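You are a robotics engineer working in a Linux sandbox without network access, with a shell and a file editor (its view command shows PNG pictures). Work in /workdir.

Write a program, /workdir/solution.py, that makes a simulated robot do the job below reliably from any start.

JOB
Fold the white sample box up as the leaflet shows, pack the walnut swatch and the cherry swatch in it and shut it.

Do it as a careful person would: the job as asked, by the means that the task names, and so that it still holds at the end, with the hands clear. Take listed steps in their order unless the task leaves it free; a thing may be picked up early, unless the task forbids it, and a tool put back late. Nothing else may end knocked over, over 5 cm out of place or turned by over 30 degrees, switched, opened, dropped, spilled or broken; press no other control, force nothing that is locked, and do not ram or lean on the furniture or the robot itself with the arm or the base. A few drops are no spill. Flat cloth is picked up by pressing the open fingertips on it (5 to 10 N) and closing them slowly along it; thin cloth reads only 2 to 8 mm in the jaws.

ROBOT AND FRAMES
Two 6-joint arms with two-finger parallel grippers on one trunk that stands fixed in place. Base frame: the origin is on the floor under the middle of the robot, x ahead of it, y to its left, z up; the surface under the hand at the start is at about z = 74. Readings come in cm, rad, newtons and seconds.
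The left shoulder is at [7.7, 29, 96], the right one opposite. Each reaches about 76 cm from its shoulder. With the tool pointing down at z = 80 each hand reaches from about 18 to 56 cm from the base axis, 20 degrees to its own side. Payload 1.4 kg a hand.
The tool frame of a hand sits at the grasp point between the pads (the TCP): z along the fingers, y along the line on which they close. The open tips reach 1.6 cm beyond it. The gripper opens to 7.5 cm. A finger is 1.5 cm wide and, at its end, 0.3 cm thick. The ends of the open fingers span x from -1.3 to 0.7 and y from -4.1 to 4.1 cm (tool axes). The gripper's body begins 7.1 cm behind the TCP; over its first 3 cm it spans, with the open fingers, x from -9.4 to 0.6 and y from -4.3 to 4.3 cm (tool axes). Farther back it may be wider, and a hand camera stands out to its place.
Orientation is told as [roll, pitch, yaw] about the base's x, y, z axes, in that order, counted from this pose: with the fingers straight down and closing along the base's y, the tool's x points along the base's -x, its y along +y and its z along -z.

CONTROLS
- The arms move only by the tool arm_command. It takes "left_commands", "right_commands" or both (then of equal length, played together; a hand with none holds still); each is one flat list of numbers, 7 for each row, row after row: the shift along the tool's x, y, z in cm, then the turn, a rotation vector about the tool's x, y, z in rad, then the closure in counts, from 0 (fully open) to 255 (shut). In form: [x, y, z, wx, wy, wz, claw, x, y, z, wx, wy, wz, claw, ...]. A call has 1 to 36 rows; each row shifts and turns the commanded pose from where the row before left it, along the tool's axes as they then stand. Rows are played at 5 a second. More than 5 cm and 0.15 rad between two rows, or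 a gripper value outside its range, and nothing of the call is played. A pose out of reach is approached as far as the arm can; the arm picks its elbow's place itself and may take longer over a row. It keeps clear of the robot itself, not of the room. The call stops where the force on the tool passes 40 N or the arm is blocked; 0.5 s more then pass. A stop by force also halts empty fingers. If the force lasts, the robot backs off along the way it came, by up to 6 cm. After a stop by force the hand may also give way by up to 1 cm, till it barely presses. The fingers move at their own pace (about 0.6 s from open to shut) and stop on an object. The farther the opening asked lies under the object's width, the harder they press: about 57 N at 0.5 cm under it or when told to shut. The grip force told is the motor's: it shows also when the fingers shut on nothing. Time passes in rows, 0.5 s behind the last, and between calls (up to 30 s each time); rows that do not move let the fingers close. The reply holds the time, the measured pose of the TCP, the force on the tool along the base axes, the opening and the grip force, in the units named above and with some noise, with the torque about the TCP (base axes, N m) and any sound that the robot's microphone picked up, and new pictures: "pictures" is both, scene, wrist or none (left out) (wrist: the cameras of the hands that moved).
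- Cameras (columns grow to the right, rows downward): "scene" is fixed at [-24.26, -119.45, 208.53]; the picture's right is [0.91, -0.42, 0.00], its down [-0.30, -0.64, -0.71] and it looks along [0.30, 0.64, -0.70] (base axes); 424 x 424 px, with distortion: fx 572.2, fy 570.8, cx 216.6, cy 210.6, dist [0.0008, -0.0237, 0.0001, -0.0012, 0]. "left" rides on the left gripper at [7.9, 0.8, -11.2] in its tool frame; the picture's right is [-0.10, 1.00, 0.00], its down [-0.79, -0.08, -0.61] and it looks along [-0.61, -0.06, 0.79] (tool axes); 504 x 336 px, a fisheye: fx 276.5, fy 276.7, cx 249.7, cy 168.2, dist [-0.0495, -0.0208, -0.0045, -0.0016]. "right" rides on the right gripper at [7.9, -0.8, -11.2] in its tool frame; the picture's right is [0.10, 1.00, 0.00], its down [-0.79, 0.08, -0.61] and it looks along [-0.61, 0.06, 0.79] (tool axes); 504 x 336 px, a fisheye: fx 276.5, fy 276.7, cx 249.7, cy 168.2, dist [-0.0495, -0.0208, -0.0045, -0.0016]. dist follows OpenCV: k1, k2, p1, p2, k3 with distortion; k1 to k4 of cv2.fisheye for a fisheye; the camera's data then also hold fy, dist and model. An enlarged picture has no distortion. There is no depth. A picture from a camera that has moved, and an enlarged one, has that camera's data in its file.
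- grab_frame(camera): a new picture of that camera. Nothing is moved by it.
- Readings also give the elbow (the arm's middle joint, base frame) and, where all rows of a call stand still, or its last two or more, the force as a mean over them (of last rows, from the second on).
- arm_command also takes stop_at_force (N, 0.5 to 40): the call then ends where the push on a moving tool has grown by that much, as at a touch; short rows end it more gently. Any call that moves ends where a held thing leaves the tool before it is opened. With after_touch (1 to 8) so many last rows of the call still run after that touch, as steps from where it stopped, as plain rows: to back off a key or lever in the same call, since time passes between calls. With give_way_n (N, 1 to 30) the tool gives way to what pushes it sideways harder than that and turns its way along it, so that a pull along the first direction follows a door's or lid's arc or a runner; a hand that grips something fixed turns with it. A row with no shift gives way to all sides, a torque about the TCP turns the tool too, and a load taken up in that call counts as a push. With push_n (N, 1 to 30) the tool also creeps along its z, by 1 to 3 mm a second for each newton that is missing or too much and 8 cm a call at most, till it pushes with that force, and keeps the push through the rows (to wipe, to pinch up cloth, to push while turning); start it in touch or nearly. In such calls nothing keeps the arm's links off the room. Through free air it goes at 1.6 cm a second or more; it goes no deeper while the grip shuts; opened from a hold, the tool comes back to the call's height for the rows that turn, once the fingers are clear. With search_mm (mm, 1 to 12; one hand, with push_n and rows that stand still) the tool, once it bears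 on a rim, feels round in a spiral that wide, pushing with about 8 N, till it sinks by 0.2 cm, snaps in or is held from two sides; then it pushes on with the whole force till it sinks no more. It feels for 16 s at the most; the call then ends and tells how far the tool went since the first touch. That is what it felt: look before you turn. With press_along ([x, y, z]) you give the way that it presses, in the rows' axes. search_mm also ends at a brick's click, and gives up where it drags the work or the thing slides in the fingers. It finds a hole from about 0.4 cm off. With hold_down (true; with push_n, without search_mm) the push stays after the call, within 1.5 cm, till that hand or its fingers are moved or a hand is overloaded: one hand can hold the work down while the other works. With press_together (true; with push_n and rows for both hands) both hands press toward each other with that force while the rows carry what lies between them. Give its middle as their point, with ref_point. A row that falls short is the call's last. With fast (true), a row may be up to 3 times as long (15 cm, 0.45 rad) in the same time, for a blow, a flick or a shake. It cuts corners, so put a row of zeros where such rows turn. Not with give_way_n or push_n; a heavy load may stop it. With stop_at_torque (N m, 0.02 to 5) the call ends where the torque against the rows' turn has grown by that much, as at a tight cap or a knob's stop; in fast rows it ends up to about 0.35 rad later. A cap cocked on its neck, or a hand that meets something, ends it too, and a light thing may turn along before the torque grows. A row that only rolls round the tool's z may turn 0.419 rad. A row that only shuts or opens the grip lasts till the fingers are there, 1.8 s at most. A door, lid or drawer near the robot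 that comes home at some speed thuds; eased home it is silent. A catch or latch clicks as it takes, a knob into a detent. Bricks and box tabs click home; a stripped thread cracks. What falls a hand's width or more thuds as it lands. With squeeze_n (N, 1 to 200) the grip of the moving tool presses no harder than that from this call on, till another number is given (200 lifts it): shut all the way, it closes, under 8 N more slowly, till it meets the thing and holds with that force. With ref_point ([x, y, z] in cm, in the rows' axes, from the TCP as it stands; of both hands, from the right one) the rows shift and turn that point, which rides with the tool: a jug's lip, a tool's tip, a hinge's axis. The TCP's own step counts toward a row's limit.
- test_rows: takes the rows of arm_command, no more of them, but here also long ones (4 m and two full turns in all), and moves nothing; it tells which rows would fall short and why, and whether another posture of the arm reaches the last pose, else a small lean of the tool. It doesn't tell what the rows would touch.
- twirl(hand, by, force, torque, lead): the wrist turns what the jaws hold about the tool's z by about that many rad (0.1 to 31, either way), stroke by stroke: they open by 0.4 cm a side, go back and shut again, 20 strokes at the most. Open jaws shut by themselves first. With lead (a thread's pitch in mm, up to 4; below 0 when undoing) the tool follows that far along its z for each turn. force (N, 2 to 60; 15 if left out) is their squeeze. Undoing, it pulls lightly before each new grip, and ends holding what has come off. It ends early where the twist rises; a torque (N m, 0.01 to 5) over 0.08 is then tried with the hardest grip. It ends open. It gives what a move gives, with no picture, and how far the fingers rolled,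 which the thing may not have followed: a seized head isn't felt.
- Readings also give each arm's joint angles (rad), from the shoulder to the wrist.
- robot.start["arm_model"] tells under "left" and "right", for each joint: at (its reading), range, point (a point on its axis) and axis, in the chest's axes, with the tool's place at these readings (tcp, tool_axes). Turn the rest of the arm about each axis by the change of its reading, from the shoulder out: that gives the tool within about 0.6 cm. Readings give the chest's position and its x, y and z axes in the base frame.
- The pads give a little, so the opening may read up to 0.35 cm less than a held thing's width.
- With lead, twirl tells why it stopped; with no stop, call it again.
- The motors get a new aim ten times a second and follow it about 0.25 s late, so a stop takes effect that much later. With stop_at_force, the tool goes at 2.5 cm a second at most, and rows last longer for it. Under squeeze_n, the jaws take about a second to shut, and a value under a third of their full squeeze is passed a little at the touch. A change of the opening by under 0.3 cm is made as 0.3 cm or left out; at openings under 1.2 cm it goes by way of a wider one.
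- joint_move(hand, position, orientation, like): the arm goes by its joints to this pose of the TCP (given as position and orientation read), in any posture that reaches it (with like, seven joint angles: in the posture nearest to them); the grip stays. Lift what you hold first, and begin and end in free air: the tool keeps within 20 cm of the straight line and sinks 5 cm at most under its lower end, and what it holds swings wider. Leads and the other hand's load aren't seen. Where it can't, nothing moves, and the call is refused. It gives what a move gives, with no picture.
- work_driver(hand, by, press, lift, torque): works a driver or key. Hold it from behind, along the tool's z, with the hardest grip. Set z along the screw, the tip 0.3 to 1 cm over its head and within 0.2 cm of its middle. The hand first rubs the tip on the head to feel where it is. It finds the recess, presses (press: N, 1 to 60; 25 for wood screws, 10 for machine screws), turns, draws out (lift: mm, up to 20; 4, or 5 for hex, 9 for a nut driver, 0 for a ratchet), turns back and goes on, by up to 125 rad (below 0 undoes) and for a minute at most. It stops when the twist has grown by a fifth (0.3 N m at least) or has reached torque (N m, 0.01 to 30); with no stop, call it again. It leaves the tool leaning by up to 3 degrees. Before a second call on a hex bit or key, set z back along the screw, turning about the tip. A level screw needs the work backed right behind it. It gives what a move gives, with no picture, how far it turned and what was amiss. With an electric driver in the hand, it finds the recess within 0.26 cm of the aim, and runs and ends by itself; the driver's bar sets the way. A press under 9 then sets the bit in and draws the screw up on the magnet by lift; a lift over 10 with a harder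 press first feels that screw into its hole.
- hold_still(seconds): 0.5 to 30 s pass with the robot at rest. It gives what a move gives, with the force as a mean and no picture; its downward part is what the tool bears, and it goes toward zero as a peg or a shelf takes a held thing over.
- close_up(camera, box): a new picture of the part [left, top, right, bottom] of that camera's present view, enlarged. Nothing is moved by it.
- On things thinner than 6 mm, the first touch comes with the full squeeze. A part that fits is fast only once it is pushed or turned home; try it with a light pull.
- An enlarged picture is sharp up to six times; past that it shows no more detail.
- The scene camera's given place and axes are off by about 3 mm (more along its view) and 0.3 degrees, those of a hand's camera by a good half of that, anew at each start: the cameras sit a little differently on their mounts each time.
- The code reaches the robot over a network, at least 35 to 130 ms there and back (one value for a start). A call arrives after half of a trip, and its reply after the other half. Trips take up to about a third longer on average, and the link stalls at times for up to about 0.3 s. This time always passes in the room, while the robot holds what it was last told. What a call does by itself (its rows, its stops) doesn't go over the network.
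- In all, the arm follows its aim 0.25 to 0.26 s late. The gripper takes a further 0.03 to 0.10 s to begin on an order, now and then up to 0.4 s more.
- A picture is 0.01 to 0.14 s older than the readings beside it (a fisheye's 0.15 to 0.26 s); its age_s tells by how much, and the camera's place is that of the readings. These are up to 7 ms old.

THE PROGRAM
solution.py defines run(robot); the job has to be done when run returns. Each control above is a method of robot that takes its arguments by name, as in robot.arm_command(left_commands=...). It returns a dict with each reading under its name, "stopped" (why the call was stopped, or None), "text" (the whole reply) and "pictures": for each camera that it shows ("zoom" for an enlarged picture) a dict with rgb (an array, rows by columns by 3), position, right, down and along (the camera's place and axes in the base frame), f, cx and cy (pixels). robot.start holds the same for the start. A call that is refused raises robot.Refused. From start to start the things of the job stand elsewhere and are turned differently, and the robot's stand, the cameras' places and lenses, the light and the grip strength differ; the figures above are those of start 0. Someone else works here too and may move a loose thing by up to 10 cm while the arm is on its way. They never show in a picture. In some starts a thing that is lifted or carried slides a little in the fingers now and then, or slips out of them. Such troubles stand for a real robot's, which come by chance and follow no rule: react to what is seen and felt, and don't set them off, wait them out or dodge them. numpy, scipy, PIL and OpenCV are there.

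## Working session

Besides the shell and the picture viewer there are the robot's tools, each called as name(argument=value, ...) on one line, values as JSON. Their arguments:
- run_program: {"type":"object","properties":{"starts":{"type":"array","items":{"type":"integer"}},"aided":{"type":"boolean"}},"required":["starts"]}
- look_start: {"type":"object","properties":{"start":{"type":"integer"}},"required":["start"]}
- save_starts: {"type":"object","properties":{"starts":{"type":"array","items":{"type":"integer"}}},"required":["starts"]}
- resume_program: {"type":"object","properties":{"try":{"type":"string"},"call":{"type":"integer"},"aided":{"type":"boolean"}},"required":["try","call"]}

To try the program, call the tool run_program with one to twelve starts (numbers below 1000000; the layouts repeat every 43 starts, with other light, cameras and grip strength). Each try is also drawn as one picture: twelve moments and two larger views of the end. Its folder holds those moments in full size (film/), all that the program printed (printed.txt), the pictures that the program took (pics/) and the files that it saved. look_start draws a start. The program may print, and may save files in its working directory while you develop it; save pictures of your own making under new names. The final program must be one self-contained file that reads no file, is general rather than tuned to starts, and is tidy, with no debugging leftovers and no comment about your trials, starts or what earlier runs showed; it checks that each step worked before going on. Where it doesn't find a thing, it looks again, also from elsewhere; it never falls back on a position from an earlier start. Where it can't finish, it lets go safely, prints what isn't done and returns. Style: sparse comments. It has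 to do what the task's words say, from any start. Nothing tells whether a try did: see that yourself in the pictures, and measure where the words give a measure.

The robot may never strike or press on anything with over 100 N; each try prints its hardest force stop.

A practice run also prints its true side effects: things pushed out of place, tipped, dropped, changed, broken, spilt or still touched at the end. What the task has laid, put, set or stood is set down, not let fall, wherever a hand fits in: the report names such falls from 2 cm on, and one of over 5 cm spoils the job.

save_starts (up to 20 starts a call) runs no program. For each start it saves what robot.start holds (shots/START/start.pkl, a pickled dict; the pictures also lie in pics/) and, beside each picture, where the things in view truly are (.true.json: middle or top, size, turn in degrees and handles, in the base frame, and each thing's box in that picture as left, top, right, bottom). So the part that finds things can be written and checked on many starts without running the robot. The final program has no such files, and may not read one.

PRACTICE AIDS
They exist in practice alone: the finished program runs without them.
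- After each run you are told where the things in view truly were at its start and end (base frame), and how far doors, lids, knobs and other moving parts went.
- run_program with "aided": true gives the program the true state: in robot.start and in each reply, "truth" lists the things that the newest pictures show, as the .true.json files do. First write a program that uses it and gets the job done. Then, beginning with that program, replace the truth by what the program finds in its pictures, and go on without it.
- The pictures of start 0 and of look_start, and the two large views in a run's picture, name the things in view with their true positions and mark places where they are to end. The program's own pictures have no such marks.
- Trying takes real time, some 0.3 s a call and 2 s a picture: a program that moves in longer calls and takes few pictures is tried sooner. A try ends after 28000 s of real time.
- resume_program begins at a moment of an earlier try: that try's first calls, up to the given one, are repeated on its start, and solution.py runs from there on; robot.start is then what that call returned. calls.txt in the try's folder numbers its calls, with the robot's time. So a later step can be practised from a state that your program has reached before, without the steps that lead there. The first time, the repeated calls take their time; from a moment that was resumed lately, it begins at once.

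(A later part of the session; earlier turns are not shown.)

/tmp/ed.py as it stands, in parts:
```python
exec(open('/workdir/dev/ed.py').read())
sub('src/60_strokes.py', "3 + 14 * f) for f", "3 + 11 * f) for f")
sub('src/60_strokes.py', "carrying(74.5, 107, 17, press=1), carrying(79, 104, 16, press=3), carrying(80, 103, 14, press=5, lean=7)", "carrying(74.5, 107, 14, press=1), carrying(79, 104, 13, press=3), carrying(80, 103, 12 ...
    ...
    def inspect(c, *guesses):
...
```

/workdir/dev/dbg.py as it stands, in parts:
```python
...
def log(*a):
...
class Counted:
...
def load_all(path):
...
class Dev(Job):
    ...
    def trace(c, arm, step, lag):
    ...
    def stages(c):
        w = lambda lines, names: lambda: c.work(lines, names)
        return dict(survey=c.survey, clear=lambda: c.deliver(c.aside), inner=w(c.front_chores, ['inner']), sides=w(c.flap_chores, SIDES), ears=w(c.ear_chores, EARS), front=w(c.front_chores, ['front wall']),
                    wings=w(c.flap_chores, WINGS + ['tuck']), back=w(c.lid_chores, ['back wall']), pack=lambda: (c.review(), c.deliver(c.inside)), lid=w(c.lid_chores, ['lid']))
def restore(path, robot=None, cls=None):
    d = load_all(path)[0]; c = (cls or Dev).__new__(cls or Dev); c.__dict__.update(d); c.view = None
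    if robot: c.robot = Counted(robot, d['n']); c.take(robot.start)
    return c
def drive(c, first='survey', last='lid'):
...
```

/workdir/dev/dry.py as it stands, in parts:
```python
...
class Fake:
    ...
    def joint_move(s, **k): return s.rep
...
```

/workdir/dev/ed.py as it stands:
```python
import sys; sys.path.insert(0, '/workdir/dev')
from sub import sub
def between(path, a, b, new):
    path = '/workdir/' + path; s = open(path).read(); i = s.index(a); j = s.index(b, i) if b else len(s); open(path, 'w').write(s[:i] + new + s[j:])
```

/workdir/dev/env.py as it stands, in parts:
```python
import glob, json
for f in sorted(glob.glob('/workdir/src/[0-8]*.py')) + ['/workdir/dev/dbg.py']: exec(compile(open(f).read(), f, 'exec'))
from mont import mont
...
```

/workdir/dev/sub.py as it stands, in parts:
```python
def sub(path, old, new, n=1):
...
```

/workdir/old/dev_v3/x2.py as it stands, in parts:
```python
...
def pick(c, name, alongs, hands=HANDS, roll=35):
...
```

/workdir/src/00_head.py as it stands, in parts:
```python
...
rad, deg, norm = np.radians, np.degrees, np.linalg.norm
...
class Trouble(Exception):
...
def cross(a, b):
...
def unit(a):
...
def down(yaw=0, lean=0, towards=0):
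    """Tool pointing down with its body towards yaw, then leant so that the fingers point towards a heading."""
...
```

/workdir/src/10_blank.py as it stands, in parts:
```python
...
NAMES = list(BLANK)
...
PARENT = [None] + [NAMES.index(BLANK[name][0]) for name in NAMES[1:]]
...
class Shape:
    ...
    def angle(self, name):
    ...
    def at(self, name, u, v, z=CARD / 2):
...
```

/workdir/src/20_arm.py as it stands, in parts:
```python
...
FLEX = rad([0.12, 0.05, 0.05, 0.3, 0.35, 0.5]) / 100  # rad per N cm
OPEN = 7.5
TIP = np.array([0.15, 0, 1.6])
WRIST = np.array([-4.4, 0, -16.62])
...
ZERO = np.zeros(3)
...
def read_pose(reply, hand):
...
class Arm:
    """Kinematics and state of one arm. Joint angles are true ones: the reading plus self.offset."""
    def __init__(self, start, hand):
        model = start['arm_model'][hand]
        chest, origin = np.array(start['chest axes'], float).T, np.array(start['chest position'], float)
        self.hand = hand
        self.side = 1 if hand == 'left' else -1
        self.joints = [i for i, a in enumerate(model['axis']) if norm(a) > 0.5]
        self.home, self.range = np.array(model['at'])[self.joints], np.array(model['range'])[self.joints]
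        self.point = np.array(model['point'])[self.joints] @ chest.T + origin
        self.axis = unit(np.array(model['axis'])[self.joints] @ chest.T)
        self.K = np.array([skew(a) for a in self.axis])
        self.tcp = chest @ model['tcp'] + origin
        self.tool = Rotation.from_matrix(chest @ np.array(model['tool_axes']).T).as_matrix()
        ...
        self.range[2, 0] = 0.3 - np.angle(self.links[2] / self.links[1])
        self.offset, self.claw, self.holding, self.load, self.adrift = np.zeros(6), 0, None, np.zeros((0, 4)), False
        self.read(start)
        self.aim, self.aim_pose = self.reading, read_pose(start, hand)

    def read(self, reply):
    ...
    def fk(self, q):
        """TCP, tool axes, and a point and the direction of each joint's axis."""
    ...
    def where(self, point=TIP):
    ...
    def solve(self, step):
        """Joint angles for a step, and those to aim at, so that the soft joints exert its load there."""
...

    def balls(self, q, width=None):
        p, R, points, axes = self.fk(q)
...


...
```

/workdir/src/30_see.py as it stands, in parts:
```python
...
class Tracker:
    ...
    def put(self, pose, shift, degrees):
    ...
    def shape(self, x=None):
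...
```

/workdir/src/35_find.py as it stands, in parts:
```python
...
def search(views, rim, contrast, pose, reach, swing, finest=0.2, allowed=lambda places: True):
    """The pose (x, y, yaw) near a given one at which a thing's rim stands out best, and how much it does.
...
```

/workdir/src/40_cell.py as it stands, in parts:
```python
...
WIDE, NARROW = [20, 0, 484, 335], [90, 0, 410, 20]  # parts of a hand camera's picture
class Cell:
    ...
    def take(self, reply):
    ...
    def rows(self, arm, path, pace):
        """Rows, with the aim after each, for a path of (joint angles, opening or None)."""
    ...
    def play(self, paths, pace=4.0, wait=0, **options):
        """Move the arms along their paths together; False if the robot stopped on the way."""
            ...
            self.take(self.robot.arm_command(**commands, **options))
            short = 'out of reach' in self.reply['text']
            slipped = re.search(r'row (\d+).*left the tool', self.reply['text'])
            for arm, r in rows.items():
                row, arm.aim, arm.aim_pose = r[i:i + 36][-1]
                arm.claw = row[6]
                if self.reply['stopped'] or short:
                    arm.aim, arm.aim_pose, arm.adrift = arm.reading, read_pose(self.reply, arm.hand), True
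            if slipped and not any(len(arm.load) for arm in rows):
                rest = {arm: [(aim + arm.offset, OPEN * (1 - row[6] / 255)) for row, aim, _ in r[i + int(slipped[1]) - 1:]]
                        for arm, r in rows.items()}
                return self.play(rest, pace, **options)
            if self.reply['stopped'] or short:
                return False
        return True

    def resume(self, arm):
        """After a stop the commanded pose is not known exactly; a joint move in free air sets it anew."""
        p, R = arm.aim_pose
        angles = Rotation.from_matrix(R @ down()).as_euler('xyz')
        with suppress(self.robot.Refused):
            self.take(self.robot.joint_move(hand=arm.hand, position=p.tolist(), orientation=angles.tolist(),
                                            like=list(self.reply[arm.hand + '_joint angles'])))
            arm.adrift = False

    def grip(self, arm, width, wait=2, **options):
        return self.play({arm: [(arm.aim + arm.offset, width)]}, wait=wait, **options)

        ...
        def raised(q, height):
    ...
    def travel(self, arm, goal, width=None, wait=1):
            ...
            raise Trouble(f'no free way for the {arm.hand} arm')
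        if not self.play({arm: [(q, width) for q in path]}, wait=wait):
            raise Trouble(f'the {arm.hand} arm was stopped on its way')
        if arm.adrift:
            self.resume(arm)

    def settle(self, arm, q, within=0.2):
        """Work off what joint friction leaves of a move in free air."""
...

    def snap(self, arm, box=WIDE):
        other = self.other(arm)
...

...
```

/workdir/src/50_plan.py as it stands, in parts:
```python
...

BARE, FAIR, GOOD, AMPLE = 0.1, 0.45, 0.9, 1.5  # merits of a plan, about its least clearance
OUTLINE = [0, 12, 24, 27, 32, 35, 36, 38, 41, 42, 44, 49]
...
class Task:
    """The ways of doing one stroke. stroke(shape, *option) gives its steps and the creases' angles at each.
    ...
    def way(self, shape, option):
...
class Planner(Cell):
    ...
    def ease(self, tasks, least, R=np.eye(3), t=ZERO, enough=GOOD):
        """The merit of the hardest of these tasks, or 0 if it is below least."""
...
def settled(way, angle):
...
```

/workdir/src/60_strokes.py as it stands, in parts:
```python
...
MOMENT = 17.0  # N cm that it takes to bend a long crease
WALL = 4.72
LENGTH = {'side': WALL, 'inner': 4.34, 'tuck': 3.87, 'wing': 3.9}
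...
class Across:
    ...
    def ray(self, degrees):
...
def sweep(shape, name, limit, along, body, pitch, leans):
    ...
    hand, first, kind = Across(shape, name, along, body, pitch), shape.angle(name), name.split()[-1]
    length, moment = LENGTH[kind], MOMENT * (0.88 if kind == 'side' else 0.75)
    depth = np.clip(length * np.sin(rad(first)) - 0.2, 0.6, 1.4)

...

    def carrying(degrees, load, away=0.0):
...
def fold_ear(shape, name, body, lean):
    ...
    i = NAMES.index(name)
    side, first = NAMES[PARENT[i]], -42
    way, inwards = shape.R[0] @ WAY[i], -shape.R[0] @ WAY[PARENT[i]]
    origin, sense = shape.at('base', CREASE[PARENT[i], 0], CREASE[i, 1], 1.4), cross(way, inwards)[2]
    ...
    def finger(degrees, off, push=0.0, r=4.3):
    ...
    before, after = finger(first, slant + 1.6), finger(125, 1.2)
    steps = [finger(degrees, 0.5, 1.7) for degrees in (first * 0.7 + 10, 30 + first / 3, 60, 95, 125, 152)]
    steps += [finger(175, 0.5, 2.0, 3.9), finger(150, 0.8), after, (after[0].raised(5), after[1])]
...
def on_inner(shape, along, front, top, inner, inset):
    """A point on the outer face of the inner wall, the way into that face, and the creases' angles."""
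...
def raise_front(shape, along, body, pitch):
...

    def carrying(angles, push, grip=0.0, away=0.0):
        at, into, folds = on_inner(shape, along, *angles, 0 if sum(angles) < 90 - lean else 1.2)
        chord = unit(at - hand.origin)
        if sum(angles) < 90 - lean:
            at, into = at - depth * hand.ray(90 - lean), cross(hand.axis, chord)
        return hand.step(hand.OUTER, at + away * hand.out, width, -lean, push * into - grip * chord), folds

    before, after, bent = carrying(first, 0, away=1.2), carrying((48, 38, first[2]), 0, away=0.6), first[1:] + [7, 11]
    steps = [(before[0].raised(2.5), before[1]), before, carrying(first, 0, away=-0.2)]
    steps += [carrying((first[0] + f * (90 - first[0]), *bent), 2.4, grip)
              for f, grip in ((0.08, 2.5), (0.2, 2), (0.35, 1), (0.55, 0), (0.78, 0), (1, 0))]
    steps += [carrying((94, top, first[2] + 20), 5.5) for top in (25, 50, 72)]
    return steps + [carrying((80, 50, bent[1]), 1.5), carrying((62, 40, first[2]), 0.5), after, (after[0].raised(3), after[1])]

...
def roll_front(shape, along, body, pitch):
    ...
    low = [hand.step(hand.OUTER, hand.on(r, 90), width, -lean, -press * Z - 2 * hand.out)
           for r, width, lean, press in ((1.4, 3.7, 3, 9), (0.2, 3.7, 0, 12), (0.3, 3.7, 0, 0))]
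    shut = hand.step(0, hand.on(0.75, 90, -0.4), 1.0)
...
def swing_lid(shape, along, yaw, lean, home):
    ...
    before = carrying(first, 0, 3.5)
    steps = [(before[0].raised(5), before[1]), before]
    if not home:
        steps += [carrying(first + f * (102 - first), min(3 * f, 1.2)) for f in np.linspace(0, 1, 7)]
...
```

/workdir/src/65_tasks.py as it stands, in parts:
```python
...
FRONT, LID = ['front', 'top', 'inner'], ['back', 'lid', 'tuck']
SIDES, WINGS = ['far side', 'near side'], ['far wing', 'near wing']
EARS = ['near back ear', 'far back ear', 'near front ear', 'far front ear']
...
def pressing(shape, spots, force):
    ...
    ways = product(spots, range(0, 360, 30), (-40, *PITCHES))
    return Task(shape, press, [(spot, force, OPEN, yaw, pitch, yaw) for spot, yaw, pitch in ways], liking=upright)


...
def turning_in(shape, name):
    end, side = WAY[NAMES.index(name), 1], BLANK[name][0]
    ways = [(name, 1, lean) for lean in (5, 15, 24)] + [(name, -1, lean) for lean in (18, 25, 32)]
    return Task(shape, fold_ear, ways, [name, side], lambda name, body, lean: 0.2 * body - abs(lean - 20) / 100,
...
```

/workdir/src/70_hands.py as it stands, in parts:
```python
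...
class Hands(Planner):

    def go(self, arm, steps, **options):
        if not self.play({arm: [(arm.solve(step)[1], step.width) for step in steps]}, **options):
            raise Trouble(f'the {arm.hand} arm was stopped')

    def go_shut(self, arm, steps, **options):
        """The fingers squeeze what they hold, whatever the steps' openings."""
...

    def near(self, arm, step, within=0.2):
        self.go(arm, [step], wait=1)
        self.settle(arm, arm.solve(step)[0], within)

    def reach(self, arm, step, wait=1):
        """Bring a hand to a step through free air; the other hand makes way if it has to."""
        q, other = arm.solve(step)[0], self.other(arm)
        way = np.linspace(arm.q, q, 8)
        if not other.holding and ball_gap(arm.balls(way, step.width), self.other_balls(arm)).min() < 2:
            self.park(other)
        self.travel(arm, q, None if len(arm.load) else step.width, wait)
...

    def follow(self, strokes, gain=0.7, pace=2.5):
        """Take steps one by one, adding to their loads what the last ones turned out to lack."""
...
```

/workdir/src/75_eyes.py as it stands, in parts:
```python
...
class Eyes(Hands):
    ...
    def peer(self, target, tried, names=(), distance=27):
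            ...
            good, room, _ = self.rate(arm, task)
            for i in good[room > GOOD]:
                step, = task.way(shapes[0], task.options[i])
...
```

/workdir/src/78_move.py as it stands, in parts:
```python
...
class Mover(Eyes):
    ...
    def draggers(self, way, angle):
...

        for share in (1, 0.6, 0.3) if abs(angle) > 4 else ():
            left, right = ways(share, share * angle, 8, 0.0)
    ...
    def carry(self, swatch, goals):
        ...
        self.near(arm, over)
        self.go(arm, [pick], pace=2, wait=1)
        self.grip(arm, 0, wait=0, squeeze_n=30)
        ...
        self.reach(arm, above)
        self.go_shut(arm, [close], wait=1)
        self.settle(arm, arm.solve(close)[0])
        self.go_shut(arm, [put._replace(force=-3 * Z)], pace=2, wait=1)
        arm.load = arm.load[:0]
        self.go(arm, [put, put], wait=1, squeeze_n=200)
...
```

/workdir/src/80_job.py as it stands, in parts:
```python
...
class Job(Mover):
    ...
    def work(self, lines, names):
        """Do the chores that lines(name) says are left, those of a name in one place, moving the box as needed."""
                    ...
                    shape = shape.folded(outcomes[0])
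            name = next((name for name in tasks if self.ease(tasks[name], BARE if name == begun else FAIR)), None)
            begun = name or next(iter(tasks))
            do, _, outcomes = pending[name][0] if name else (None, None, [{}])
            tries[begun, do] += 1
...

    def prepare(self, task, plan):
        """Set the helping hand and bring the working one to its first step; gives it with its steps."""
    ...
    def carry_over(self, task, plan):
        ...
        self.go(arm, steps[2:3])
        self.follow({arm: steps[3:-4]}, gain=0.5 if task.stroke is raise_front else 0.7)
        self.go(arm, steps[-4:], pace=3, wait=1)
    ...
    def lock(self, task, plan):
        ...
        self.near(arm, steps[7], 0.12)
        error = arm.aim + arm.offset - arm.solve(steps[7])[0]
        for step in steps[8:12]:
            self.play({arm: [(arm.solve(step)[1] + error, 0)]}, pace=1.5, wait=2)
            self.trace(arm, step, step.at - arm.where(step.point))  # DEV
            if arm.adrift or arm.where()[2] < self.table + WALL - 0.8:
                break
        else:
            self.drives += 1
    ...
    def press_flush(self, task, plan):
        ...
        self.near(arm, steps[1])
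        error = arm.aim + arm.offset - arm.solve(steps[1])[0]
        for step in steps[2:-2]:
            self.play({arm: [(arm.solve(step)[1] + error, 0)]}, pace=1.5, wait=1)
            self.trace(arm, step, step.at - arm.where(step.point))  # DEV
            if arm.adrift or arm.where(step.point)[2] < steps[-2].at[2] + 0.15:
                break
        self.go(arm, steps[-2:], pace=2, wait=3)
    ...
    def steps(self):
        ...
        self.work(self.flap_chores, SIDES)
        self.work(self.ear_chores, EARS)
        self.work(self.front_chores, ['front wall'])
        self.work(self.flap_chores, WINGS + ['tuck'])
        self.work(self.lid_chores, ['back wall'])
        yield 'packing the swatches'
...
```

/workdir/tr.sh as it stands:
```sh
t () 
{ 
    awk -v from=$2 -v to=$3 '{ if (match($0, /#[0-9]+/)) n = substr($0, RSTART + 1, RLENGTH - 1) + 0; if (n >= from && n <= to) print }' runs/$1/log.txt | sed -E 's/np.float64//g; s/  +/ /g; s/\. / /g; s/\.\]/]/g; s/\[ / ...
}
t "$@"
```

```bash
cd /workdir
python3 - <<'E'
exec(open('/workdir/dev/ed.py').read())
# arm
sub('src/20_arm.py', "OPEN = 7.5\n", "FRICTION = rad([0.2, 0.7, 0.45, 0.2, 0.35, 0.25])  # by which a moving joint trails its aim\nOPEN = 7.5\n")
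sub('src/20_arm.py', """        self.offset, self.claw, self.holding, self.load, self.adrift = np.zeros(6), 0, None, np.zeros((0, 4)), False
""", """        self.offset, self.sag, self.load = np.zeros(6), 0, np.zeros((0, 4))
        self.claw, self.holding, self.adrift = 0, None, False
""")
sub('src/20_arm.py', """    def balls(self, q, width=None):""", """    def path(self, steps, extra=0):
        \"\"\"Aims and openings for steps, with allowances for the arm's sag and its joints' friction.\"\"\"
        q, aims = zip(*map(self.solve, steps))
        aims += self.sag + extra + FRICTION * np.tanh(np.diff([self.q, *q], axis=0) / rad(0.3))
        return [(aim, step.width) for aim, step in zip(aims, steps)]

    def balls(self, q, width=None):""")
sub('src/20_arm.py', "        aims += self.sag + extra + FRICTION * np.tanh(np.diff([self.q, *q], axis=0) / rad(0.3))", "        aims = FRICTION * np.tanh(np.diff([self.q, *q], axis=0) / rad(0.3)) + self.sag + extra + aims")
# cell
between('src/40_cell.py', "            short = 'out of reach' in self.reply['text']", "    def resume(self, arm):", """            for arm, r in rows.items():
                row, arm.aim, arm.aim_pose = r[i:i + 36][-1]
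                arm.claw = row[6]
            if self.reply['stopped'] or 'out of reach' in self.reply['text']:
                slipped = re.search(r'row (\\d+).*left the tool', self.reply['text'])
                holds = {arm: [(arm.aim + arm.offset, None)] for arm in self.arms.values() if arm.holding and arm not in rows}
                for arm in self.arms.values() if self.reply['stopped'] else rows:
                    arm.aim, arm.aim_pose, arm.adrift = arm.reading, read_pose(self.reply, arm.hand), True
                if not slipped or any(len(arm.load) for arm in rows) or holds and not self.play(holds, pace=2):
                    return False
                rest = {arm: [(aim + arm.offset, OPEN * (1 - row[6] / 255)) for row, aim, _ in r[i + int(slipped[1]) - 1:]]
                        for arm, r in rows.items()}
                return self.play(rest, pace, **options)
        return True

    def move(self, paths, **options):
        if not self.play(paths, **options):
            raise Trouble('an arm was stopped')

""")
sub('src/40_cell.py', """        \"\"\"After a stop the commanded pose is not known exactly; a joint move in free air sets it anew.\"\"\"
        p, R = arm.aim_pose
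        angles = Rotation.from_matrix(R @ down()).as_euler('xyz')
        with suppress(self.robot.Refused):
            self.take(self.robot.joint_move(hand=arm.hand, position=p.tolist(), orientation=angles.tolist(),
                                            like=list(self.reply[arm.hand + '_joint angles'])))
            arm.adrift = False
""", """        \"\"\"After a stop the commanded pose is not known exactly; a joint move in free air sets it anew.\"\"\"
        p, R = arm.aim_pose
        if arm.adrift or norm(p - read_pose(self.reply, arm.hand)[0]) > 3:
            angles = Rotation.from_matrix(R @ down()).as_euler('xyz')
            with suppress(self.robot.Refused):
                self.take(self.robot.joint_move(hand=arm.hand, position=p.tolist(), orientation=angles.tolist(),
                                                like=list(self.reply[arm.hand + '_joint angles'])))
                arm.adrift = False
""")
sub('src/40_cell.py', "        return self.play({arm: [(arm.aim + arm.offset, width)]}, wait=wait, **options)", "        self.move({arm: [(arm.aim + arm.offset, width)]}, wait=wait, **options)")
between('src/40_cell.py', "        if not self.play({arm: [(q, width) for q in path]}, wait=wait):", "    def snap(self, arm, box=WIDE):", """        self.move({arm: [(q, width) for q in path]}, wait=wait)
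        self.resume(arm)
        arm.sag = 0

""")
# hands
between('src/70_hands.py', "    def go(self, arm, steps, **options):", "    def go_shut(", """    def go(self, arm, steps, **options):
        self.move({arm: arm.path(steps)}, **options)

""")
between('src/70_hands.py', "    def near(self, arm, step, within=0.2):", "    def reach(", """    def near(self, arm, step, within=0.2):
        \"\"\"Go to a step close by in free air, and learn how the arm sags there.\"\"\"
        for _ in range(4):
            self.go(arm, [step], wait=1)
            arm.sag += np.clip(arm.solve(step)[0] - arm.q, -0.02, 0.02)
            self.trace(arm, step, step.at - arm.where(step.point))  # DEV
            if norm(arm.where(step.point) - step.at) < within:
                break

""")
sub('src/70_hands.py', """            if arm.adrift:
                self.resume(arm)
""", """            self.resume(arm)
""")
s=open('src/70_hands.py').read()
s=s[:s.index("    def follow(")]+'''    def follow(self, strokes, gain=0.7, pace=2.5, tries=1):
        """Take steps one by one, adding to their loads what the last ones turned out to lack.
        With more tries, a step is repeated till the card has given way."""
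        extra = {arm: 0 for arm in strokes}
        for steps in zip(*strokes.values()):
            for _ in range(tries):
                self.move({arm: arm.path([step], extra[arm]) for arm, step in zip(strokes, steps)}, pace=pace)
                short = []
                for arm, step in zip(strokes, steps):
                    lag = step.at - arm.where(step.point)
                    self.trace(arm, step, lag)  # DEV
                    short.append(lag @ unit(step.force))
                    if step.force[2] < -6 and lag[2] < 0.5:
                        step = step._replace(at=step.at - lag[2] * Z)
                    extra[arm] = 0.7 * extra[arm] + gain * (arm.solve(step)[0] - arm.q)
                    strain = norm(arm.fk(arm.q + extra[arm])[0] - arm.fk(arm.q)[0])
                    extra[arm] *= 4 / max(strain, 4)
                if short[0] < 0.45:
                    break
            if short[0] > 2.2:
                raise Trouble('the card does not give way')


'''
open('src/70_hands.py','w').write(s)
# carry
sub('src/78_move.py', "        self.go(arm, [pick], pace=2, wait=1)", "        self.go(arm, [pick, pick._replace(force=-3 * Z)], pace=2, wait=1)")
sub('src/78_move.py', """        self.go_shut(arm, [close], wait=1)
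        self.settle(arm, arm.solve(close)[0])
        self.go_shut(arm, [put._replace(force=-3 * Z)], pace=2, wait=1)
""", """        self.near(arm, close._replace(width=0.0))
        self.go_shut(arm, [put, put._replace(force=-4 * Z)], pace=2, wait=1)
""")
sub('src/78_move.py', "for share in (1, 0.6, 0.3) if abs(angle) > 4 else ():", "for share in () if settled(ZERO, angle) else (1, 0.6, 0.3):")
# job
sub('src/80_job.py', """        error = arm.aim + arm.offset - arm.solve(steps[7])[0]
        for step in steps[8:12]:
            self.play({arm: [(arm.solve(step)[1] + error, 0)]}, pace=1.5, wait=2)
            self.trace(arm, step, step.at - arm.where(step.point))  # DEV
            if arm.adrift or arm.where()[2] < self.table + WALL - 0.8:
                break
""", """        for step in steps[8:12]:
            self.go(arm, [step], pace=1.5, wait=2)
            self.trace(arm, step, step.at - arm.where(step.point))  # DEV
            if arm.where()[2] < self.table + WALL - 0.8:
                break
""")
sub('src/80_job.py', """        error = arm.aim + arm.offset - arm.solve(steps[1])[0]
        for step in steps[2:-2]:
            self.play({arm: [(arm.solve(step)[1] + error, 0)]}, pace=1.5, wait=1)
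            self.trace(arm, step, step.at - arm.where(step.point))  # DEV
            if arm.adrift or arm.where(step.point)[2] < steps[-2].at[2] + 0.15:
""", """        for step in steps[2:-2]:
            self.go(arm, [step], pace=1.5, wait=1)
            self.trace(arm, step, step.at - arm.where(step.point))  # DEV
            if arm.where(step.point)[2] < steps[-2].at[2] + 0.15:
""")
sub('src/80_job.py', "        self.follow({arm: steps[3:-4]}, gain=0.5 if task.stroke is raise_front else 0.7)", "        self.follow({arm: steps[3:-4]}, gain=0.5 if task.stroke is raise_front else 0.7, tries=3)")
E
grep -n "LOCK" -A9 runs/068_start1[0-5]/log.txt | grep -h "!!" | cut -c1-150 | head; grep -c "40 N" runs/068_*/log.txt
```

```text
runs/068_start10/log.txt-261-   !! #498 arm_command heard: click, click
runs/068_start10/log.txt-262-   !! #500 arm_command stopped in row 3 (left hand): the force on the tool passed its limit at 46 N (the readings are fro
runs/068_start12/log.txt-212-   !! #400 arm_command heard: click, click
runs/068_start13/log.txt-252-   !! #466 arm_command heard: click, click
runs/068_start14/log.txt-245-   !! #428 arm_command heard: click, click
runs/068_start15/log.txt-234-   !! #404 arm_command heard: click, click
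runs/068_start0/log.txt:1
runs/068_start10/log.txt:1
runs/068_start12/log.txt:0
runs/068_start13/log.txt:2
runs/068_start14/log.txt:1
runs/068_start15/log.txt:1
runs/068_start16/log.txt:1
runs/068_start17/log.txt:0
runs/068_start5/log.txt:4
runs/068_start6/log.txt:1
runs/068_start7/log.txt:3
runs/068_start8/log.txt:2
```

```bash
cd /workdir && bash tr.sh 068_start17 340 700 130 | grep -A16 "CARRY_OVER front" | head -40; bash tr.sh 068_start13 380 470 130 | grep -A14 "CARRY_OVER front"
```

```text
#347 CARRY_OVER front wall: right (0, -1, 0) merit 0.69 help (('base', 0, 5.5), 25, 0.0, 45, 20, -90)
 #349 look l 320/21 err(0.3 -0.1 0) 
 #354 look r 209/31 err(0.4 -0.0 1) 
 #358 r at [0.2 -17 1.9] lag [-0.2 0.6 0.6] F [0 4 1] ff [0 3 1] w4.4 NFE=87 front=4 top=5 inner=20 back=0 FS=88 (38.0, 9.8, 4.0)
 #359 r at [0.1 -15.7 3.9] lag [-0.1 0.1 0.1] F [0 3 2] ff [0 3 1] w4.4 front=11 top=11 inner=29 (38.0, 9.8, 4.0)
 #360 r at [0.1 -14.6 5.5] lag [-0.1 0.3 0.3] F [-1 3 2] ff [0 2 1] w4.4 front=21 top=13 inner=31 (38.0, 9.8, 4.0)
 #361 r at [0.2 -12.1 7.6] lag [-0.2 -0.1 -0.2] F [0 3 0] ff [0 2 0] w4.4 front=42 (38.0, 9.8, 4.0)
 #362 r at [0.1 -9 8.9] lag [-0.1 -0.4 -0.6] F [-1 2 -1] ff [0 2 -1] w4.4 front=68 top=8 inner=24 (38.0, 9.8, 4.0)
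 #363 r at [0.1 -6.2 8.9] lag [-0.1 -0.3 -0.6] F [-1 2 -2] ff [0 2 -1] w4.4 NFE=89 front=85 FFE=89 (38.0, 9.8, 4.0)
 #364 r at [0.1 -4.5 7.3] lag [-0.1 -0.3 -0.4] F [0 2 -6] ff [0 2 -5] w4.4 NFE=90 front=91 top=21 inner=35 (38.0, 9.8, 4.0)
 #365 r at [0.1 -3.8 6 ] lag [-0.1 -0.4 -0.5] F [0 0 -7] ff [0 0 -5] w4.4 top=30 inner=50 (38.0, 9.8, 4.0)
 #366 r at [0.2 -4.6 3.8] lag [-0.2 0.5 0.3] F [-1 -1 -5] ff [0 -2 -5] w4.4 NFE=89 front=86 top=32 inner=91 (38.0, 9.8, 4.0)
 #372 NARROW front [45 39 24] true [47 13 45] eye [-5 -16 29] 967/125 569/281* 569/304*
#372 = t=631 front=47 top=13 inner=45 FS=88 FFE=89 FBE=92 NS=86 NFE=88 NBE=89 (38.0, 9.7, 74.1, 4.0, 0) | est err(0.4 0.2 1) top=3
#372 ROLL_OVER front wall: right (2.2, -1, 14) merit 1.43 help (('base', 0, 5.5), 25, 0.0, 315, 35, -90)
 #374 look l 174/72 err(0.3 -0.0 1) top=38/13 inner=24/45
 #378 look r 256/32 err(0.4 0.2 0) top=38/13 inner=23/45
--
#473 CARRY_OVER front wall: right (0, -1, 0) merit 1.18 help (('base', 0, 5.5), 25, 0.0, 45, 20, -55)
 #475 look l 317/28 err(0.5 -0.0 1) top=46/13 inner=34/67
 #483 look r 310/84 err(0.5 -0.0 0) top=46/13 inner=35/67
 #490 r at [0.2 -10.4 5.4] lag [-0.2 -0.9 -0.2] F [0 2 -2] ff [0 3 -3] w4.5 front=28 top=16 inner=83 (41.0, 14.5, -7.0)
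 #491 r at [0.2 -10.4 5.4] lag [-0.2 -0.1 0.3] F [-1 1 -1] ff [0 3 -3] w4.5 (41.0, 14.5, -7.0)
 #492 r at [0.1 -9.6 5.9] lag [-0.1 0.2 0.2] F [-1 1 -1] ff [0 2 -3] w4.5 front=35 (41.0, 14.5, -7.0)
 #493 r at [0.1 -8.3 5.9] lag [-0.1 0.6 0.2] F [-1 1 -1] ff [0 1 -2] w4.5 front=46 (41.0, 14.5, -7.0)
 #494 r at [0 -7 5.4] lag [0 1 0.4] F [-1 1 -2] ff [0 0 -2] w4.5 front=53 top=19 inner=91 (41.0, 14.5, -7.0)
 #495 r at [-0.2 -5.3 4.8] lag [0.2 0.8 0.1] F [0 2 -3] ff [0 0 -2] w4.5 NFE=90 front=29 top=14 inner=74 (41.0, 14.5, -7.0)
 #496 r at [-0.6 -5.1 3.9] lag [0.6 0.7 2 ] F [0 0 -1] ff [0 1 -5] w4.5 NFE=89 front=27 inner=68 (41.0, 14.5, -7.0)
 #497 r at [-0.4 -5.8 3.1] lag [0.4 1.6 1.3] F [0 0 -1] ff [0 -2 -5] w4.5 (41.0, 14.5, -7.0)
 #498 r at [-0.1 -6.8 2.1] lag [0.1 2.1 0.9] F [0 1 -2] ff [0 -4 -4] w4.5 (41.0, 14.5, -7.0)
 #504 NARROW front [20 59 32] true [27 14 68] eye [-12 -18 25] 946/156 855/148 860/145 731/184*
#504 = t=824 front=27 top=14 inner=68 FS=88 FFE=88 FBE=92 NS=86 NFE=89 NBE=89 (41.0, 14.4, 74.1, -7.0, 0) | est err(0.4 0.2 1) fro
#504 ROLL_OVER front wall: right (2.2, -1, 28) merit 1.08 help (('base', 0, 5.5), 25, 0.0, 45, 20, -55)
 #506 look l 249/76 err(0.5 0.1 1) front=20/27 top=58/14 inner=30/68
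 #513 look r 247/101 err(0.4 -0.1 0) front=21/27 top=58/14 inner=31/68
#397 CARRY_OVER front wall: right (0, -1, 0) merit 0.60 help (('base', 0, 5.5), 25, 0.0, 45, 20, -90)
 #399 look l 323/28 err(0.7 0.2 1) 
 #404 look r 198/93 err(0.7 0.2 1) 
 #408 r at [-0.5 -16.7 2.2] lag [0.5 0.2 0.3] F [0 3 2] ff [0 3 1] w4.5 back=0 FS=87 front=7 top=6 inner=19 (36.8, 5.7, 2.0)
 #409 r at [-0.4 -15.9 3.8] lag [0.4 0.1 0.3] F [1 3 2] ff [0 3 1] w4.5 front=13 top=9 inner=24 (36.8, 5.7, 2.0)
 #410 r at [-0.5 -14.7 5.5] lag [0.5 0.2 0.4] F [1 2 2] ff [0 2 1] w4.5 front=24 top=10 inner=26 (36.8, 5.7, 2.0)
 #411 r at [-0.4 -12.7 7.2] lag [0.4 0.4 0.2] F [1 3 1] ff [0 2 0] w4.5 NS=84 front=40 (36.8, 5.7, 2.0)
 #412 r at [-0.4 -9.3 8.7] lag [0.4 -0.2 -0.4] F [1 2 -1] ff [0 2 -0] w4.5 NS=81 front=68 top=8 inner=22 NFE=85 (36.8, 5.7, 2.0)
 #413 r at [-0.2 -6.4 8.8] lag [0.2 -0.2 -0.4] F [1 2 -2] ff [0 2 -1] w4.5 front=87 NFE=89 (36.8, 5.7, 2.0)
 #414 r at [-0.1 -4.4 7.5] lag [0.1 -0.4 -0.4] F [1 2 -5] ff [0 3 -5] w4.4 front=91 FFE=93 top=24 inner=33 NFE=93 (36.8, 5.7, 2.0)
 #415 r at [-0.1 -3.8 6 ] lag [0.1 -0.3 -0.4] F [1 0 -7] ff [0 0 -5] w4.4 FFE=91 top=48 NFE=96 (36.8, 5.7, 2.0)
 #416 r at [0 -4.3 4.4] lag [0 0.1 -0.2] F [0 -1 -7] ff [0 -2 -5] w4.4 NS=87 front=85 top=77 inner=35 NFE=89 (36.8, 5.7, 2.0)
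 #422 NARROW front [48 35 18] true [46 37 16] eye [-4 -16 29] 892/178 476/365* 473/390*
#422 = t=760 front=46 top=37 inner=16 FS=87 FFE=90 FBE=91 NS=86 NFE=83 NBE=89 (36.8, 5.7, 74.1, 2.0, 0) | est err(0.8 0.2 1) 
#422 ROLL_OVER front wall: right (2.2, -1, 14) merit 1.44 help (('base', 0, 5.5), 25, 0.0, 315, 35, -90)
```

```bash
cd /workdir && python3 - <<'E'
exec(open('/workdir/dev/ed.py').read())
p='src/60_strokes.py'
sub(p, "    side, first = NAMES[PARENT[i]], -42\n", "    side, first = NAMES[PARENT[i]], -42 if shape.angle(name) < 10 else min(shape.angle(name), 70) - 25\n")
sub(p, "    steps = [finger(degrees, 0.5, 1.7) for degrees in (first * 0.7 + 10, 30 + first / 3, 60, 95, 125, 152)]", "    steps = [finger(first + f * (152 - first), 0.5, 1.7) for f in (0.12, 0.3, 0.53, 0.7, 0.86, 1)]")
sub(p, """    def carrying(angles, push, grip=0.0, away=0.0):
        at, into, folds = on_inner(shape, along, *angles, 0 if sum(angles) < 90 - lean else 1.2)
        chord = unit(at - hand.origin)
        if sum(angles) < 90 - lean:
            at, into = at - depth * hand.ray(90 - lean), cross(hand.axis, chord)
        return hand.step(hand.OUTER, at + away * hand.out, width, -lean, push * into - grip * chord), folds
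""", """    def carrying(angles, push, grip=0.0, away=0.0):
        at, into, folds = on_inner(shape, along, *angles, np.interp(sum(angles), [65, 65.1, 120], [0, 1.2, 2.5]))
        outwards = hand.ray(sum(angles))
        if sum(angles) < 90 - lean:
            outwards = unit(at - hand.origin)
            at, into = at - depth * hand.ray(90 - lean), cross(hand.axis, outwards)
        return hand.step(hand.OUTER, at + away * hand.out, width, -lean, push * into - grip * outwards), folds
""")
sub(p, """              for f, grip in ((0.08, 2.5), (0.2, 2), (0.35, 1), (0.55, 0), (0.78, 0), (1, 0))]
    steps += [carrying((94, top, first[2] + 20), 5.5) for top in (25, 50, 72)]
""", """              for f, grip in ((0.08, 2.5), (0.2, 2), (0.35, 1), (0.55, 1), (0.78, 1), (1, 1))]
    steps += [carrying((94, top, first[2] + 18), 7.0, -2.0) for top in (25, 50, 72)]
""")
sub(p, "for r, width, lean, press in ((1.4, 3.7, 3, 9), (0.2, 3.7, 0, 12), (0.3, 3.7, 0, 0))]", "for r, width, lean, press in ((1.4, 3.5, 3, 9), (0.2, 3.3, 0, 12), (0.3, 3.3, 0, 0))]")
sub(p, "    length, moment = LENGTH[kind], MOMENT * (0.88 if kind == 'side' else 0.75)", "    length, moment = LENGTH[kind], MOMENT * (0.88 if kind == 'side' else 0.82)")
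sub(p, "    steps = [(before[0].raised(5), before[1]), before]\n    if not home:", "    steps = [(carrying(first, 0, 5.5)[0].raised(2.5), before[1]), before]\n    if not home:")
p='src/65_tasks.py'
sub(p, "for lean in (18, 25, 32)]", "for lean in (22, 27, 32)]")
sub(p, "SIDES, WINGS = ['far side', 'near side'], ['far wing', 'near wing']", "SIDES, WINGS = ['far side', 'near side'], ['near wing', 'far wing']")
sub(p, """    return Task(shape, press, [(spot, force, OPEN, yaw, pitch, yaw) for spot, yaw, pitch in ways], liking=upright)
""", """    task = Task(shape, press, [(spot, force, OPEN, yaw, pitch, yaw) for spot, yaw, pitch in ways], liking=upright)
    task.room -= 0.7
    return task
""")
p='src/50_plan.py'
sub(p, "BARE, FAIR, GOOD, AMPLE = 0.1, 0.45, 0.9, 1.5", "BARE, FAIR, GOOD, AMPLE = 0.1, 0.45, 1.1, 1.5")
sub('src/75_eyes.py', "for i in good[room > GOOD]:", "for i in good[room > 0.9]:")
p='src/80_job.py'
sub(p, """            name = next((name for name in tasks if self.ease(tasks[name], BARE if name == begun else FAIR)), None)
""", """            name = next((name for name in tasks if self.ease(
                tasks[name], max(FAIR + 0.2 * (name != begun) - 0.25 * tries[name, None], BARE))), None)
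""")
sub(p, """    def prepare(self, task, plan):""", """    def finish(self, lines, names):
        \"\"\"As work, with a last look at each of these creases, since folding one may have upset another.\"\"\"
        for _ in range(3):
            self.work(lines, names)
            for name in names:
                self.inspect(*({name: self.box.angle(name) - less} for less in (0, 20, 45)))
            if not any(map(lines, names)):
                return
        raise Trouble('the flaps would not stay folded')

    def prepare(self, task, plan):""")
sub(p, "        self.work(self.ear_chores, EARS)\n", "        self.finish(self.ear_chores, EARS)\n")
sub(p, "        self.work(self.flap_chores, WINGS + ['tuck'])\n", "        self.finish(self.flap_chores, WINGS + ['tuck'])\n")
p='dev/dbg.py'
sub(p, "ears=w(c.ear_chores, EARS)", "ears=lambda: c.finish(c.ear_chores, EARS)")
sub(p, "wings=w(c.flap_chores, WINGS + ['tuck'])", "wings=lambda: c.finish(c.flap_chores, WINGS + ['tuck'])")
sub(p, "    if robot: c.robot = Counted(robot, d['n']); c.take(robot.start)\n", "    for a in c.arms.values(): a.__dict__.setdefault('sag', 0)\n    if robot: c.robot = Counted(robot, d['n']); c.take(robot.start)\n")
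E
cat >> dev/dbg.py <<'E'
def find_state(robot):
    """The saved state whose last reply is robot.start."""
    import glob
    key = (robot.start['time_s'], tuple(robot.start['left_position']), tuple(robot.start['right_position'])); best = None
    for p in open('/workdir/dev/resume.txt').read().split():
        r = load_all('/workdir/runs/%s/st/%s.pkl' % tuple(p.split('@')[:2]))[0]['reply']
        d = abs(r['time_s'] - key[0]) / 30 + norm(np.subtract(r['left_position'], key[1])) + norm(np.subtract(r['right_position'], key[2]))
        if best is None or d < best[0]: best = d, p
    log('resuming', best); run, n, *stages = best[1].split('@')
    return restore('/workdir/runs/%s/st/%s.pkl' % (run, n), robot), stages
E
cat > dev/res.py <<'E'
def run(robot):
    c, stages = find_state(robot); drive(c, *stages)
E
bash tr.sh 068_start13 788 850 150 | grep -v "look\|NARROW"; bash tr.sh 067_start4 690 790 150 | grep -A40 SHUT | grep -v "look\|NARROW" | tail -32
```

```text
 #788 spot [39.45 -14.05 78.67] 0.90 ('che', [38.4, -14.6, 75.1], 78.0, 0)
 note [39.45 -14.05 78.67] shade 0.31
 to [39.45 -14.07]
#788 = t=1340 front=89 top=93 inner=86 back=34 tuck=52 FS=90 FFE=90 FBE=90 FW=92 NS=90 NFE=90 NBE=90 NW=90 (34.8, -14.3, 74.1, -14.0, 0) | est err(0.8
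== lid (real 2411 s, cpu 235 s)
#788 SHUT lid: left (0, -30, 55, True) merit 1.24 help (0, -1, 0)
 #799 l at [-0.2 23.4 7.4] lag [0.2 -0.3 0.8] F [1 -1 0] ff [0 0 0] w0.0 back=34 lid=0 (34.8, -14.3, -14.0)
 #800 l at [0 20.3 11.5] lag [0 -0.1 0.3] F [0 -1 0] ff [0 0 0] w0.0 back=46 (34.7, -14.3, -14.0)
 #801 l at [-0.1 16.5 14.6] lag [0.1 0.2 -0.1] F [-1 0 -0] ff [0 -1 0] w0.0 back=61 lid=3 (34.7, -14.3, -14.0)
 #802 l at [-0.4 12.4 16 ] lag [0.4 0.2 0.3] F [0 0 0] ff [0 -1 0] w0.0 back=74 lid=5 (34.7, -14.3, -14.0)
 #803 l at [-0.2 8.1 17.1] lag [0.2 0 -0.2] F [0 0 0] ff [0 -1 -0] w0.0 back=87 lid=6 (34.6, -14.6, -14.0)
 #804 l at [0 4.9 16.3] lag [0 -0.2 -0.4] F [0 -1 -1] ff [0 -1 -0] w0.0 back=90 lid=15 (34.6, -14.7, -14.0)
 #805 l at [0 2.8 13.9] lag [0 0 -0.5] F [0 -2 -2] ff [0 -1 -1] w0.0 lid=31 (34.6, -14.7, -14.0)
 #806 l at [0.3 1.3 11.7] lag [-0.3 0.4 -1 ] F [0 -1 -3] ff [0 -1 -1] w0.0 lid=45 (34.6, -14.7, -14.0)
 #807 l at [0.3 0.8 9.2] lag [-0.3 0.4 -0.7] F [0 -1 -3] ff [0 -1 -2] w0.0 lid=60 (34.6, -14.7, -14.0)
 #812 r at [0.2 -7.8 11.3] lag [-0.2 0 -0.4] F [0 0 -3] ff [0 0 -1] w7.5 (34.6, -14.7, -14.0)
 #813 r at [0.1 -7.9 9.3] lag [-0.1 -0.4 -0.3] F [0 1 -3] ff [0 1 -1] w7.5 lid=66 tuck=60 (34.6, -14.5, -14.0)
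 #818 r at [0 -7.8 9 ] lag [0 -0.3 -0.3] F [0 1 -2] ff [0 1 -1] w7.5 lid=67 tuck=64 (34.5, -14.6, -14.0)
 #818 l at [-0.3 8.7 3.6] lag [0.3 -0.2 -0.1] F [0 -2 -1] ff [0 -1 0] w0.0 (34.5, -14.6, -14.0)
 #819 r at [0 -7.8 8.4] lag [0 -0.1 -0.2] F [0 2 -2] ff [0 2 -1] w7.5 tuck=70 (34.5, -14.6, -14.0)
 #819 l at [-0.1 8.5 3.7] lag [0.1 0 -0.2] F [0 -3 -1] ff [0 -2 0] w0.0 (34.5, -14.6, -14.0)
 #820 r at [0 -7.4 7.9] lag [0 -0.1 -0.1] F [0 2 -2] ff [0 3 -1] w7.5 tuck=83 (34.5, -14.6, -14.0)
 #820 l at [-0.1 8.6 3.7] lag [0.1 -0.1 -0.2] F [0 -4 -1] ff [0 -3 0] w0.0 (34.5, -14.6, -14.0)
 #821 r at [0 -7.1 7.5] lag [0 0 0] F [0 3 -1] ff [0 4 -1] w7.5 lid=69 tuck=92 (34.5, -14.6, -14.0)
 #821 l at [-0.1 8.6 3.7] lag [0.1 -0.1 -0.2] F [0 -5 -1] ff [0 -4 -0] w0.0 (34.5, -14.6, -14.0)
 #822 r at [0 -6.6 7.4] lag [0 -0.1 0 ] F [0 4 -1] ff [0 5 -2] w7.5 tuck=104 (34.5, -14.6, -14.0)
 #822 l at [-0.1 8.6 3.7] lag [0.1 -0.1 -0.2] F [0 -6 -1] ff [0 -5 -0] w0.0 (34.5, -14.6, -14.0)
 #823 r at [0 -6.2 7.3] lag [0 -0.3 0 ] F [0 4 -1] ff [0 5 -2] w7.5 tuck=112 (34.5, -14.6, -14.0)
 #823 l at [0 8.6 3.7] lag [0 -0.1 -0.2] F [0 -7 -2] ff [0 -5 0] w0.0 (34.5, -14.6, -14.0)
 #824 r at [0.1 -6.1 6.7] lag [-0.1 -0.5 -0.4] F [0 4 -4] ff [0 5 -2] w7.5 lid=72 tuck=117 (34.5, -14.7, -14.0)
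 #824 l at [0 8.5 3.8] lag [0 0 -0.3] F [0 -6 -2] ff [0 -5 0] w0.0 (34.5, -14.7, -14.0)
 #825 r at [0 -6.3 5 ] lag [0 -0.5 0.1] F [0 4 -4] ff [0 5 -4] w7.5 lid=78 tuck=115 (34.5, -14.7, -14.0)
 #825 l at [0 8.5 3.8] lag [0 0 -0.3] F [0 -6 -2] ff [0 -5 -0] w0.0 (34.5, -14.7, -14.0)
 #826 r at [0 -6.6 4.7] lag [0 -0.3 0.2] F [0 2 -3] ff [0 5 -6] w7.5 back=89 lid=81 tuck=110 (34.6, -14.7, -14.0)
 #826 l at [0 8.6 3.7] lag [0 -0.1 -0.2] F [0 -6 -1] ff [0 -5 0] w0.0 (34.6, -14.7, -14.0)
 #827 r at [0.1 0.9 6.5] lag [-0.1 -0.6 -0.5] F [0 -2 -7] ff [0 0 -5] w7.5 back=90 lid=76 (34.6, -14.7, -14.0)
 #827 l at [0 8.6 3.4] lag [0 -0.1 0.1] F [0 -1 -0] ff [0 0 0] w0.0 (34.6, -14.7, -14.0)
 #828 r at [0.1 1.2 6.5] lag [-0.1 -1.3 -1.1] F [1 -2 -14] ff [0 0 -8] w7.5 back=87 lid=79 (34.6, -14.7, -14.0)
 #828 l at [0 8.6 3.4] lag [0 -0.1 0.1] F [0 -1 0] ff [0 0 0] w0.0 (34.6, -14.7, -14.0)
 #829 r at [0.2 1.3 6.7] lag [-0.2 -1.7 -1.7] F [1 -3 -18] ff [0 0 -10] w7.5 back=86 FBE=89 (34.6, -14.7, -14.0)
 #829 l at [0.1 8.7 3.4] lag [-0.1 -0.2 0.1] F [0 -1 0] ff [0 0 0] w0.0 (34.6, -14.7, -14.0)
 #830 r at [0.1 1.3 6.7] lag [-0.1 -1.7 -1.7] F [1 -4 -19] ff [0 0 -11] w7.5 (34.6, -14.8, -14.0)
 #830 l at [0.1 8.7 3.4] lag [-0.1 -0.2 0.1] F [0 -1 0] ff [0 0 0] w0.0 (34.6, -14.8, -14.0)
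#836 = t=1398 front=89 top=93 inner=86 back=50 lid=45 tuck=63 FS=90 FFE=90 FBE=89 FW=92 NS=90 NFE=90 NBE=90 NW=90 (34.5, -15.0, 74.1, -14.0, 0) | est 
#836 SHUT lid: left (0, -30, 55, True) merit 1.50 help (0, -1, 0)
 #848 l at [-0.3 10.8 16.1] lag [0.3 -0.2 -0.3] F [0 -1 -1] ff [0 0 0] w0.0 back=50 lid=45 tuck=63 (34.5, -15.0, -14.0)
 #849 l at [-0.1 6.1 17.1] lag [0.1 0 -0.4] F [0 0 -1] ff [0 0 -0] w0.0 back=61 lid=50 (34.5, -15.0, -14.0)
 #850 l at [-0.1 4.6 16.1] lag [0.1 0.1 -0.2] F [0 0 -1] ff [0 -1 -0] w0.0 back=63 lid=54 (34.5, -15.0, -14.0)
 #741 l at [-2.9 6.4 16.6] lag [-0.1 0.2 0.1] F [0 0 -1] ff [0 -1 -0] w0.0 lid=49 (37.3, -8.7, -28.0)
 #742 l at [-3 4.5 15.9] lag [0 0.3 0.1] F [0 0 -1] ff [0 -1 -0] w0.0 NBE=88 lid=52 (37.3, -8.6, -28.0)
 #743 l at [-3 3.2 14.9] lag [0 0.2 -0.4] F [1 -1 -1] ff [0 -1 -1] w0.0 lid=57 (37.3, -8.6, -28.0)
 #744 l at [-2.8 2.6 14.2] lag [-0.2 -0.1 -1.3] F [1 -3 -4] ff [0 -1 -1] w0.0 NBE=90 lid=59 (37.3, -8.7, -28.0)
 #745 l at [-2.7 2.3 14.1] lag [-0.3 -0.4 -2.7] F [3 -7 -10] ff [0 -1 -1] w0.0 NBE=93 (37.4, -8.8, -28.0)
 #746 l at [-2.4 1.6 13.9] lag [-0.6 0 -4.2] F [5 -10 -15] ff [0 -1 -1] w0.0 NBE=98 NW=88 FW=92 (37.4, -9.1, -28.0)
 #747 l at [-3.8 0.3 6.4] lag [0.8 0.9 2.1] F [1 1 -4] ff [0 -1 -2] w0.0 back=90 NBE=90 lid=83 NW=90 tuck=59 FW=93 (37.1, -8.3, -28.0)
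 #755 r at [0.5 -8.4 7.1] lag [-0.5 -0.2 -0.2] F [-1 0 -2] ff [0 0 -1] w7.5 lid=84 tuck=55 (37.1, -8.2, -28.0)
 #756 r at [-0.3 -8.4 7.7] lag [0.3 0.3 1 ] F [1 0 5] ff [0 1 -1] w7.5 (37.1, -8.2, -28.0)
 #760 r at [-0.1 -8.1 7.9] lag [0.1 0.1 0.6] F [1 0 2] ff [0 2 -1] w7.5 back=85 FBE=89 lid=76 tuck=68 (37.0, -8.4, -27.0)
 #760 l at [-3.1 8.2 3.6] lag [0.1 0.3 -0.1] F [1 -1 -1] ff [0 -2 0] w0.0 (37.0, -8.4, -27.0)
 #761 r at [-0.1 -7.7 7.9] lag [0.1 0 0.2] F [1 1 2] ff [0 3 -1] w7.5 lid=75 tuck=77 (37.0, -8.4, -27.0)
 #761 l at [-2.9 8.2 3.4] lag [-0.1 0.3 0.1] F [0 -2 -0] ff [0 -3 0] w0.0 (37.0, -8.4, -27.0)
 #762 r at [0.2 -7.1 8.1] lag [-0.2 -0.3 -0.3] F [0 3 -1] ff [0 4 -1] w7.5 lid=74 tuck=91 (37.1, -8.4, -26.0)
 #762 l at [-3.1 8.2 3.4] lag [0.1 0.3 0.1] F [0 -3 -1] ff [0 -4 0] w0.0 (37.1, -8.4, -26.0)
 #763 r at [0.3 -6.7 7.7] lag [-0.3 -0.4 -0.2] F [0 3 -1] ff [0 5 -2] w7.5 tuck=106 (37.2, -8.4, -25.0)
 #763 l at [-3.2 8.1 3.3] lag [0.2 0.4 0.2] F [0 -3 -0] ff [0 -5 0] w0.0 (37.2, -8.4, -25.0)
 #764 r at [0.3 -6.4 7.3] lag [-0.3 -0.3 0 ] F [0 4 -1] ff [0 6 -2] w7.5 lid=76 tuck=116 (37.2, -8.4, -25.0)
 #764 l at [-3.1 8.2 3.4] lag [0.1 0.3 0.1] F [0 -4 -0] ff [0 -6 0] w0.0 (37.2, -8.4, -25.0)
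 #765 r at [0.3 -6.3 7.3] lag [-0.3 -0.1 -0.1] F [-1 5 -2] ff [0 6 -2] w7.5 tuck=120 (37.2, -8.4, -25.0)
 #765 l at [-3.2 8.2 3.4] lag [0.2 0.3 0.1] F [0 -5 -0] ff [0 -6 0] w0.0 (37.2, -8.4, -25.0)
 #766 r at [0.2 -6.5 6.6] lag [-0.2 -0.2 -0.2] F [-1 6 -3] ff [0 6 -2] w7.5 lid=78 (37.2, -8.4, -25.0)
 #766 l at [-3.2 8.2 3.4] lag [0.2 0.3 0.1] F [0 -5 -0] ff [0 -6 0] w0.0 (37.2, -8.4, -25.0)
 #767 r at [0.2 -6.7 4.7] lag [-0.2 -0.1 0.4] F [0 5 -2] ff [0 6 -4] w7.5 back=86 lid=85 tuck=113 (37.2, -8.1, -24.0)
 #767 l at [-3.2 8.4 3.2] lag [0.2 0.1 0.3] F [1 -5 0] ff [0 -6 0] w0.0 (37.2, -8.1, -24.0)
 #768 r at [0.2 -7.4 4.5] lag [-0.2 0.6 0.6] F [0 0 0] ff [0 0 -3] w7.5 tuck=91 (37.2, -8.0, -24.0)
 #768 l at [-3.1 8.4 3.2] lag [0.1 0.1 0.3] F [0 0 1] ff [0 0 0] w0.0 (37.2, -8.0, -24.0)
#774 = t=1328 front=89 top=88 inner=91 back=87 lid=85 tuck=91 FS=90 FFE=90 FBE=89 FW=92 NS=90 NFE=90 NBE=89 NW=90 (37.1, -8.1, 74.1, -24.0, 0) | est e
#774 PRESS_FLUSH lid: right (0, -1, 0) merit 1.50 help None
 #778 r at [-0.2 -5.5 6.2] lag [0.2 0.3 0.2] F [0 0 -1] ff [0 0 -3] w0.0 lid=87 (37.1, -8.1, -24.0)
 #779 r at [-0.2 -5.6 5.5] lag [0.2 0.4 0.3] F [0 0 -1] ff [0 0 -4] w0.0 lid=90 tuck=89 (37.1, -8.1, -24.0)
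 #780 r at [-0.2 -5.6 4.9] lag [0.2 0.4 0.3] F [0 0 -1] ff [0 0 -4] w0.0 lid=92 tuck=88 (37.1, -8.1, -24.0)
```

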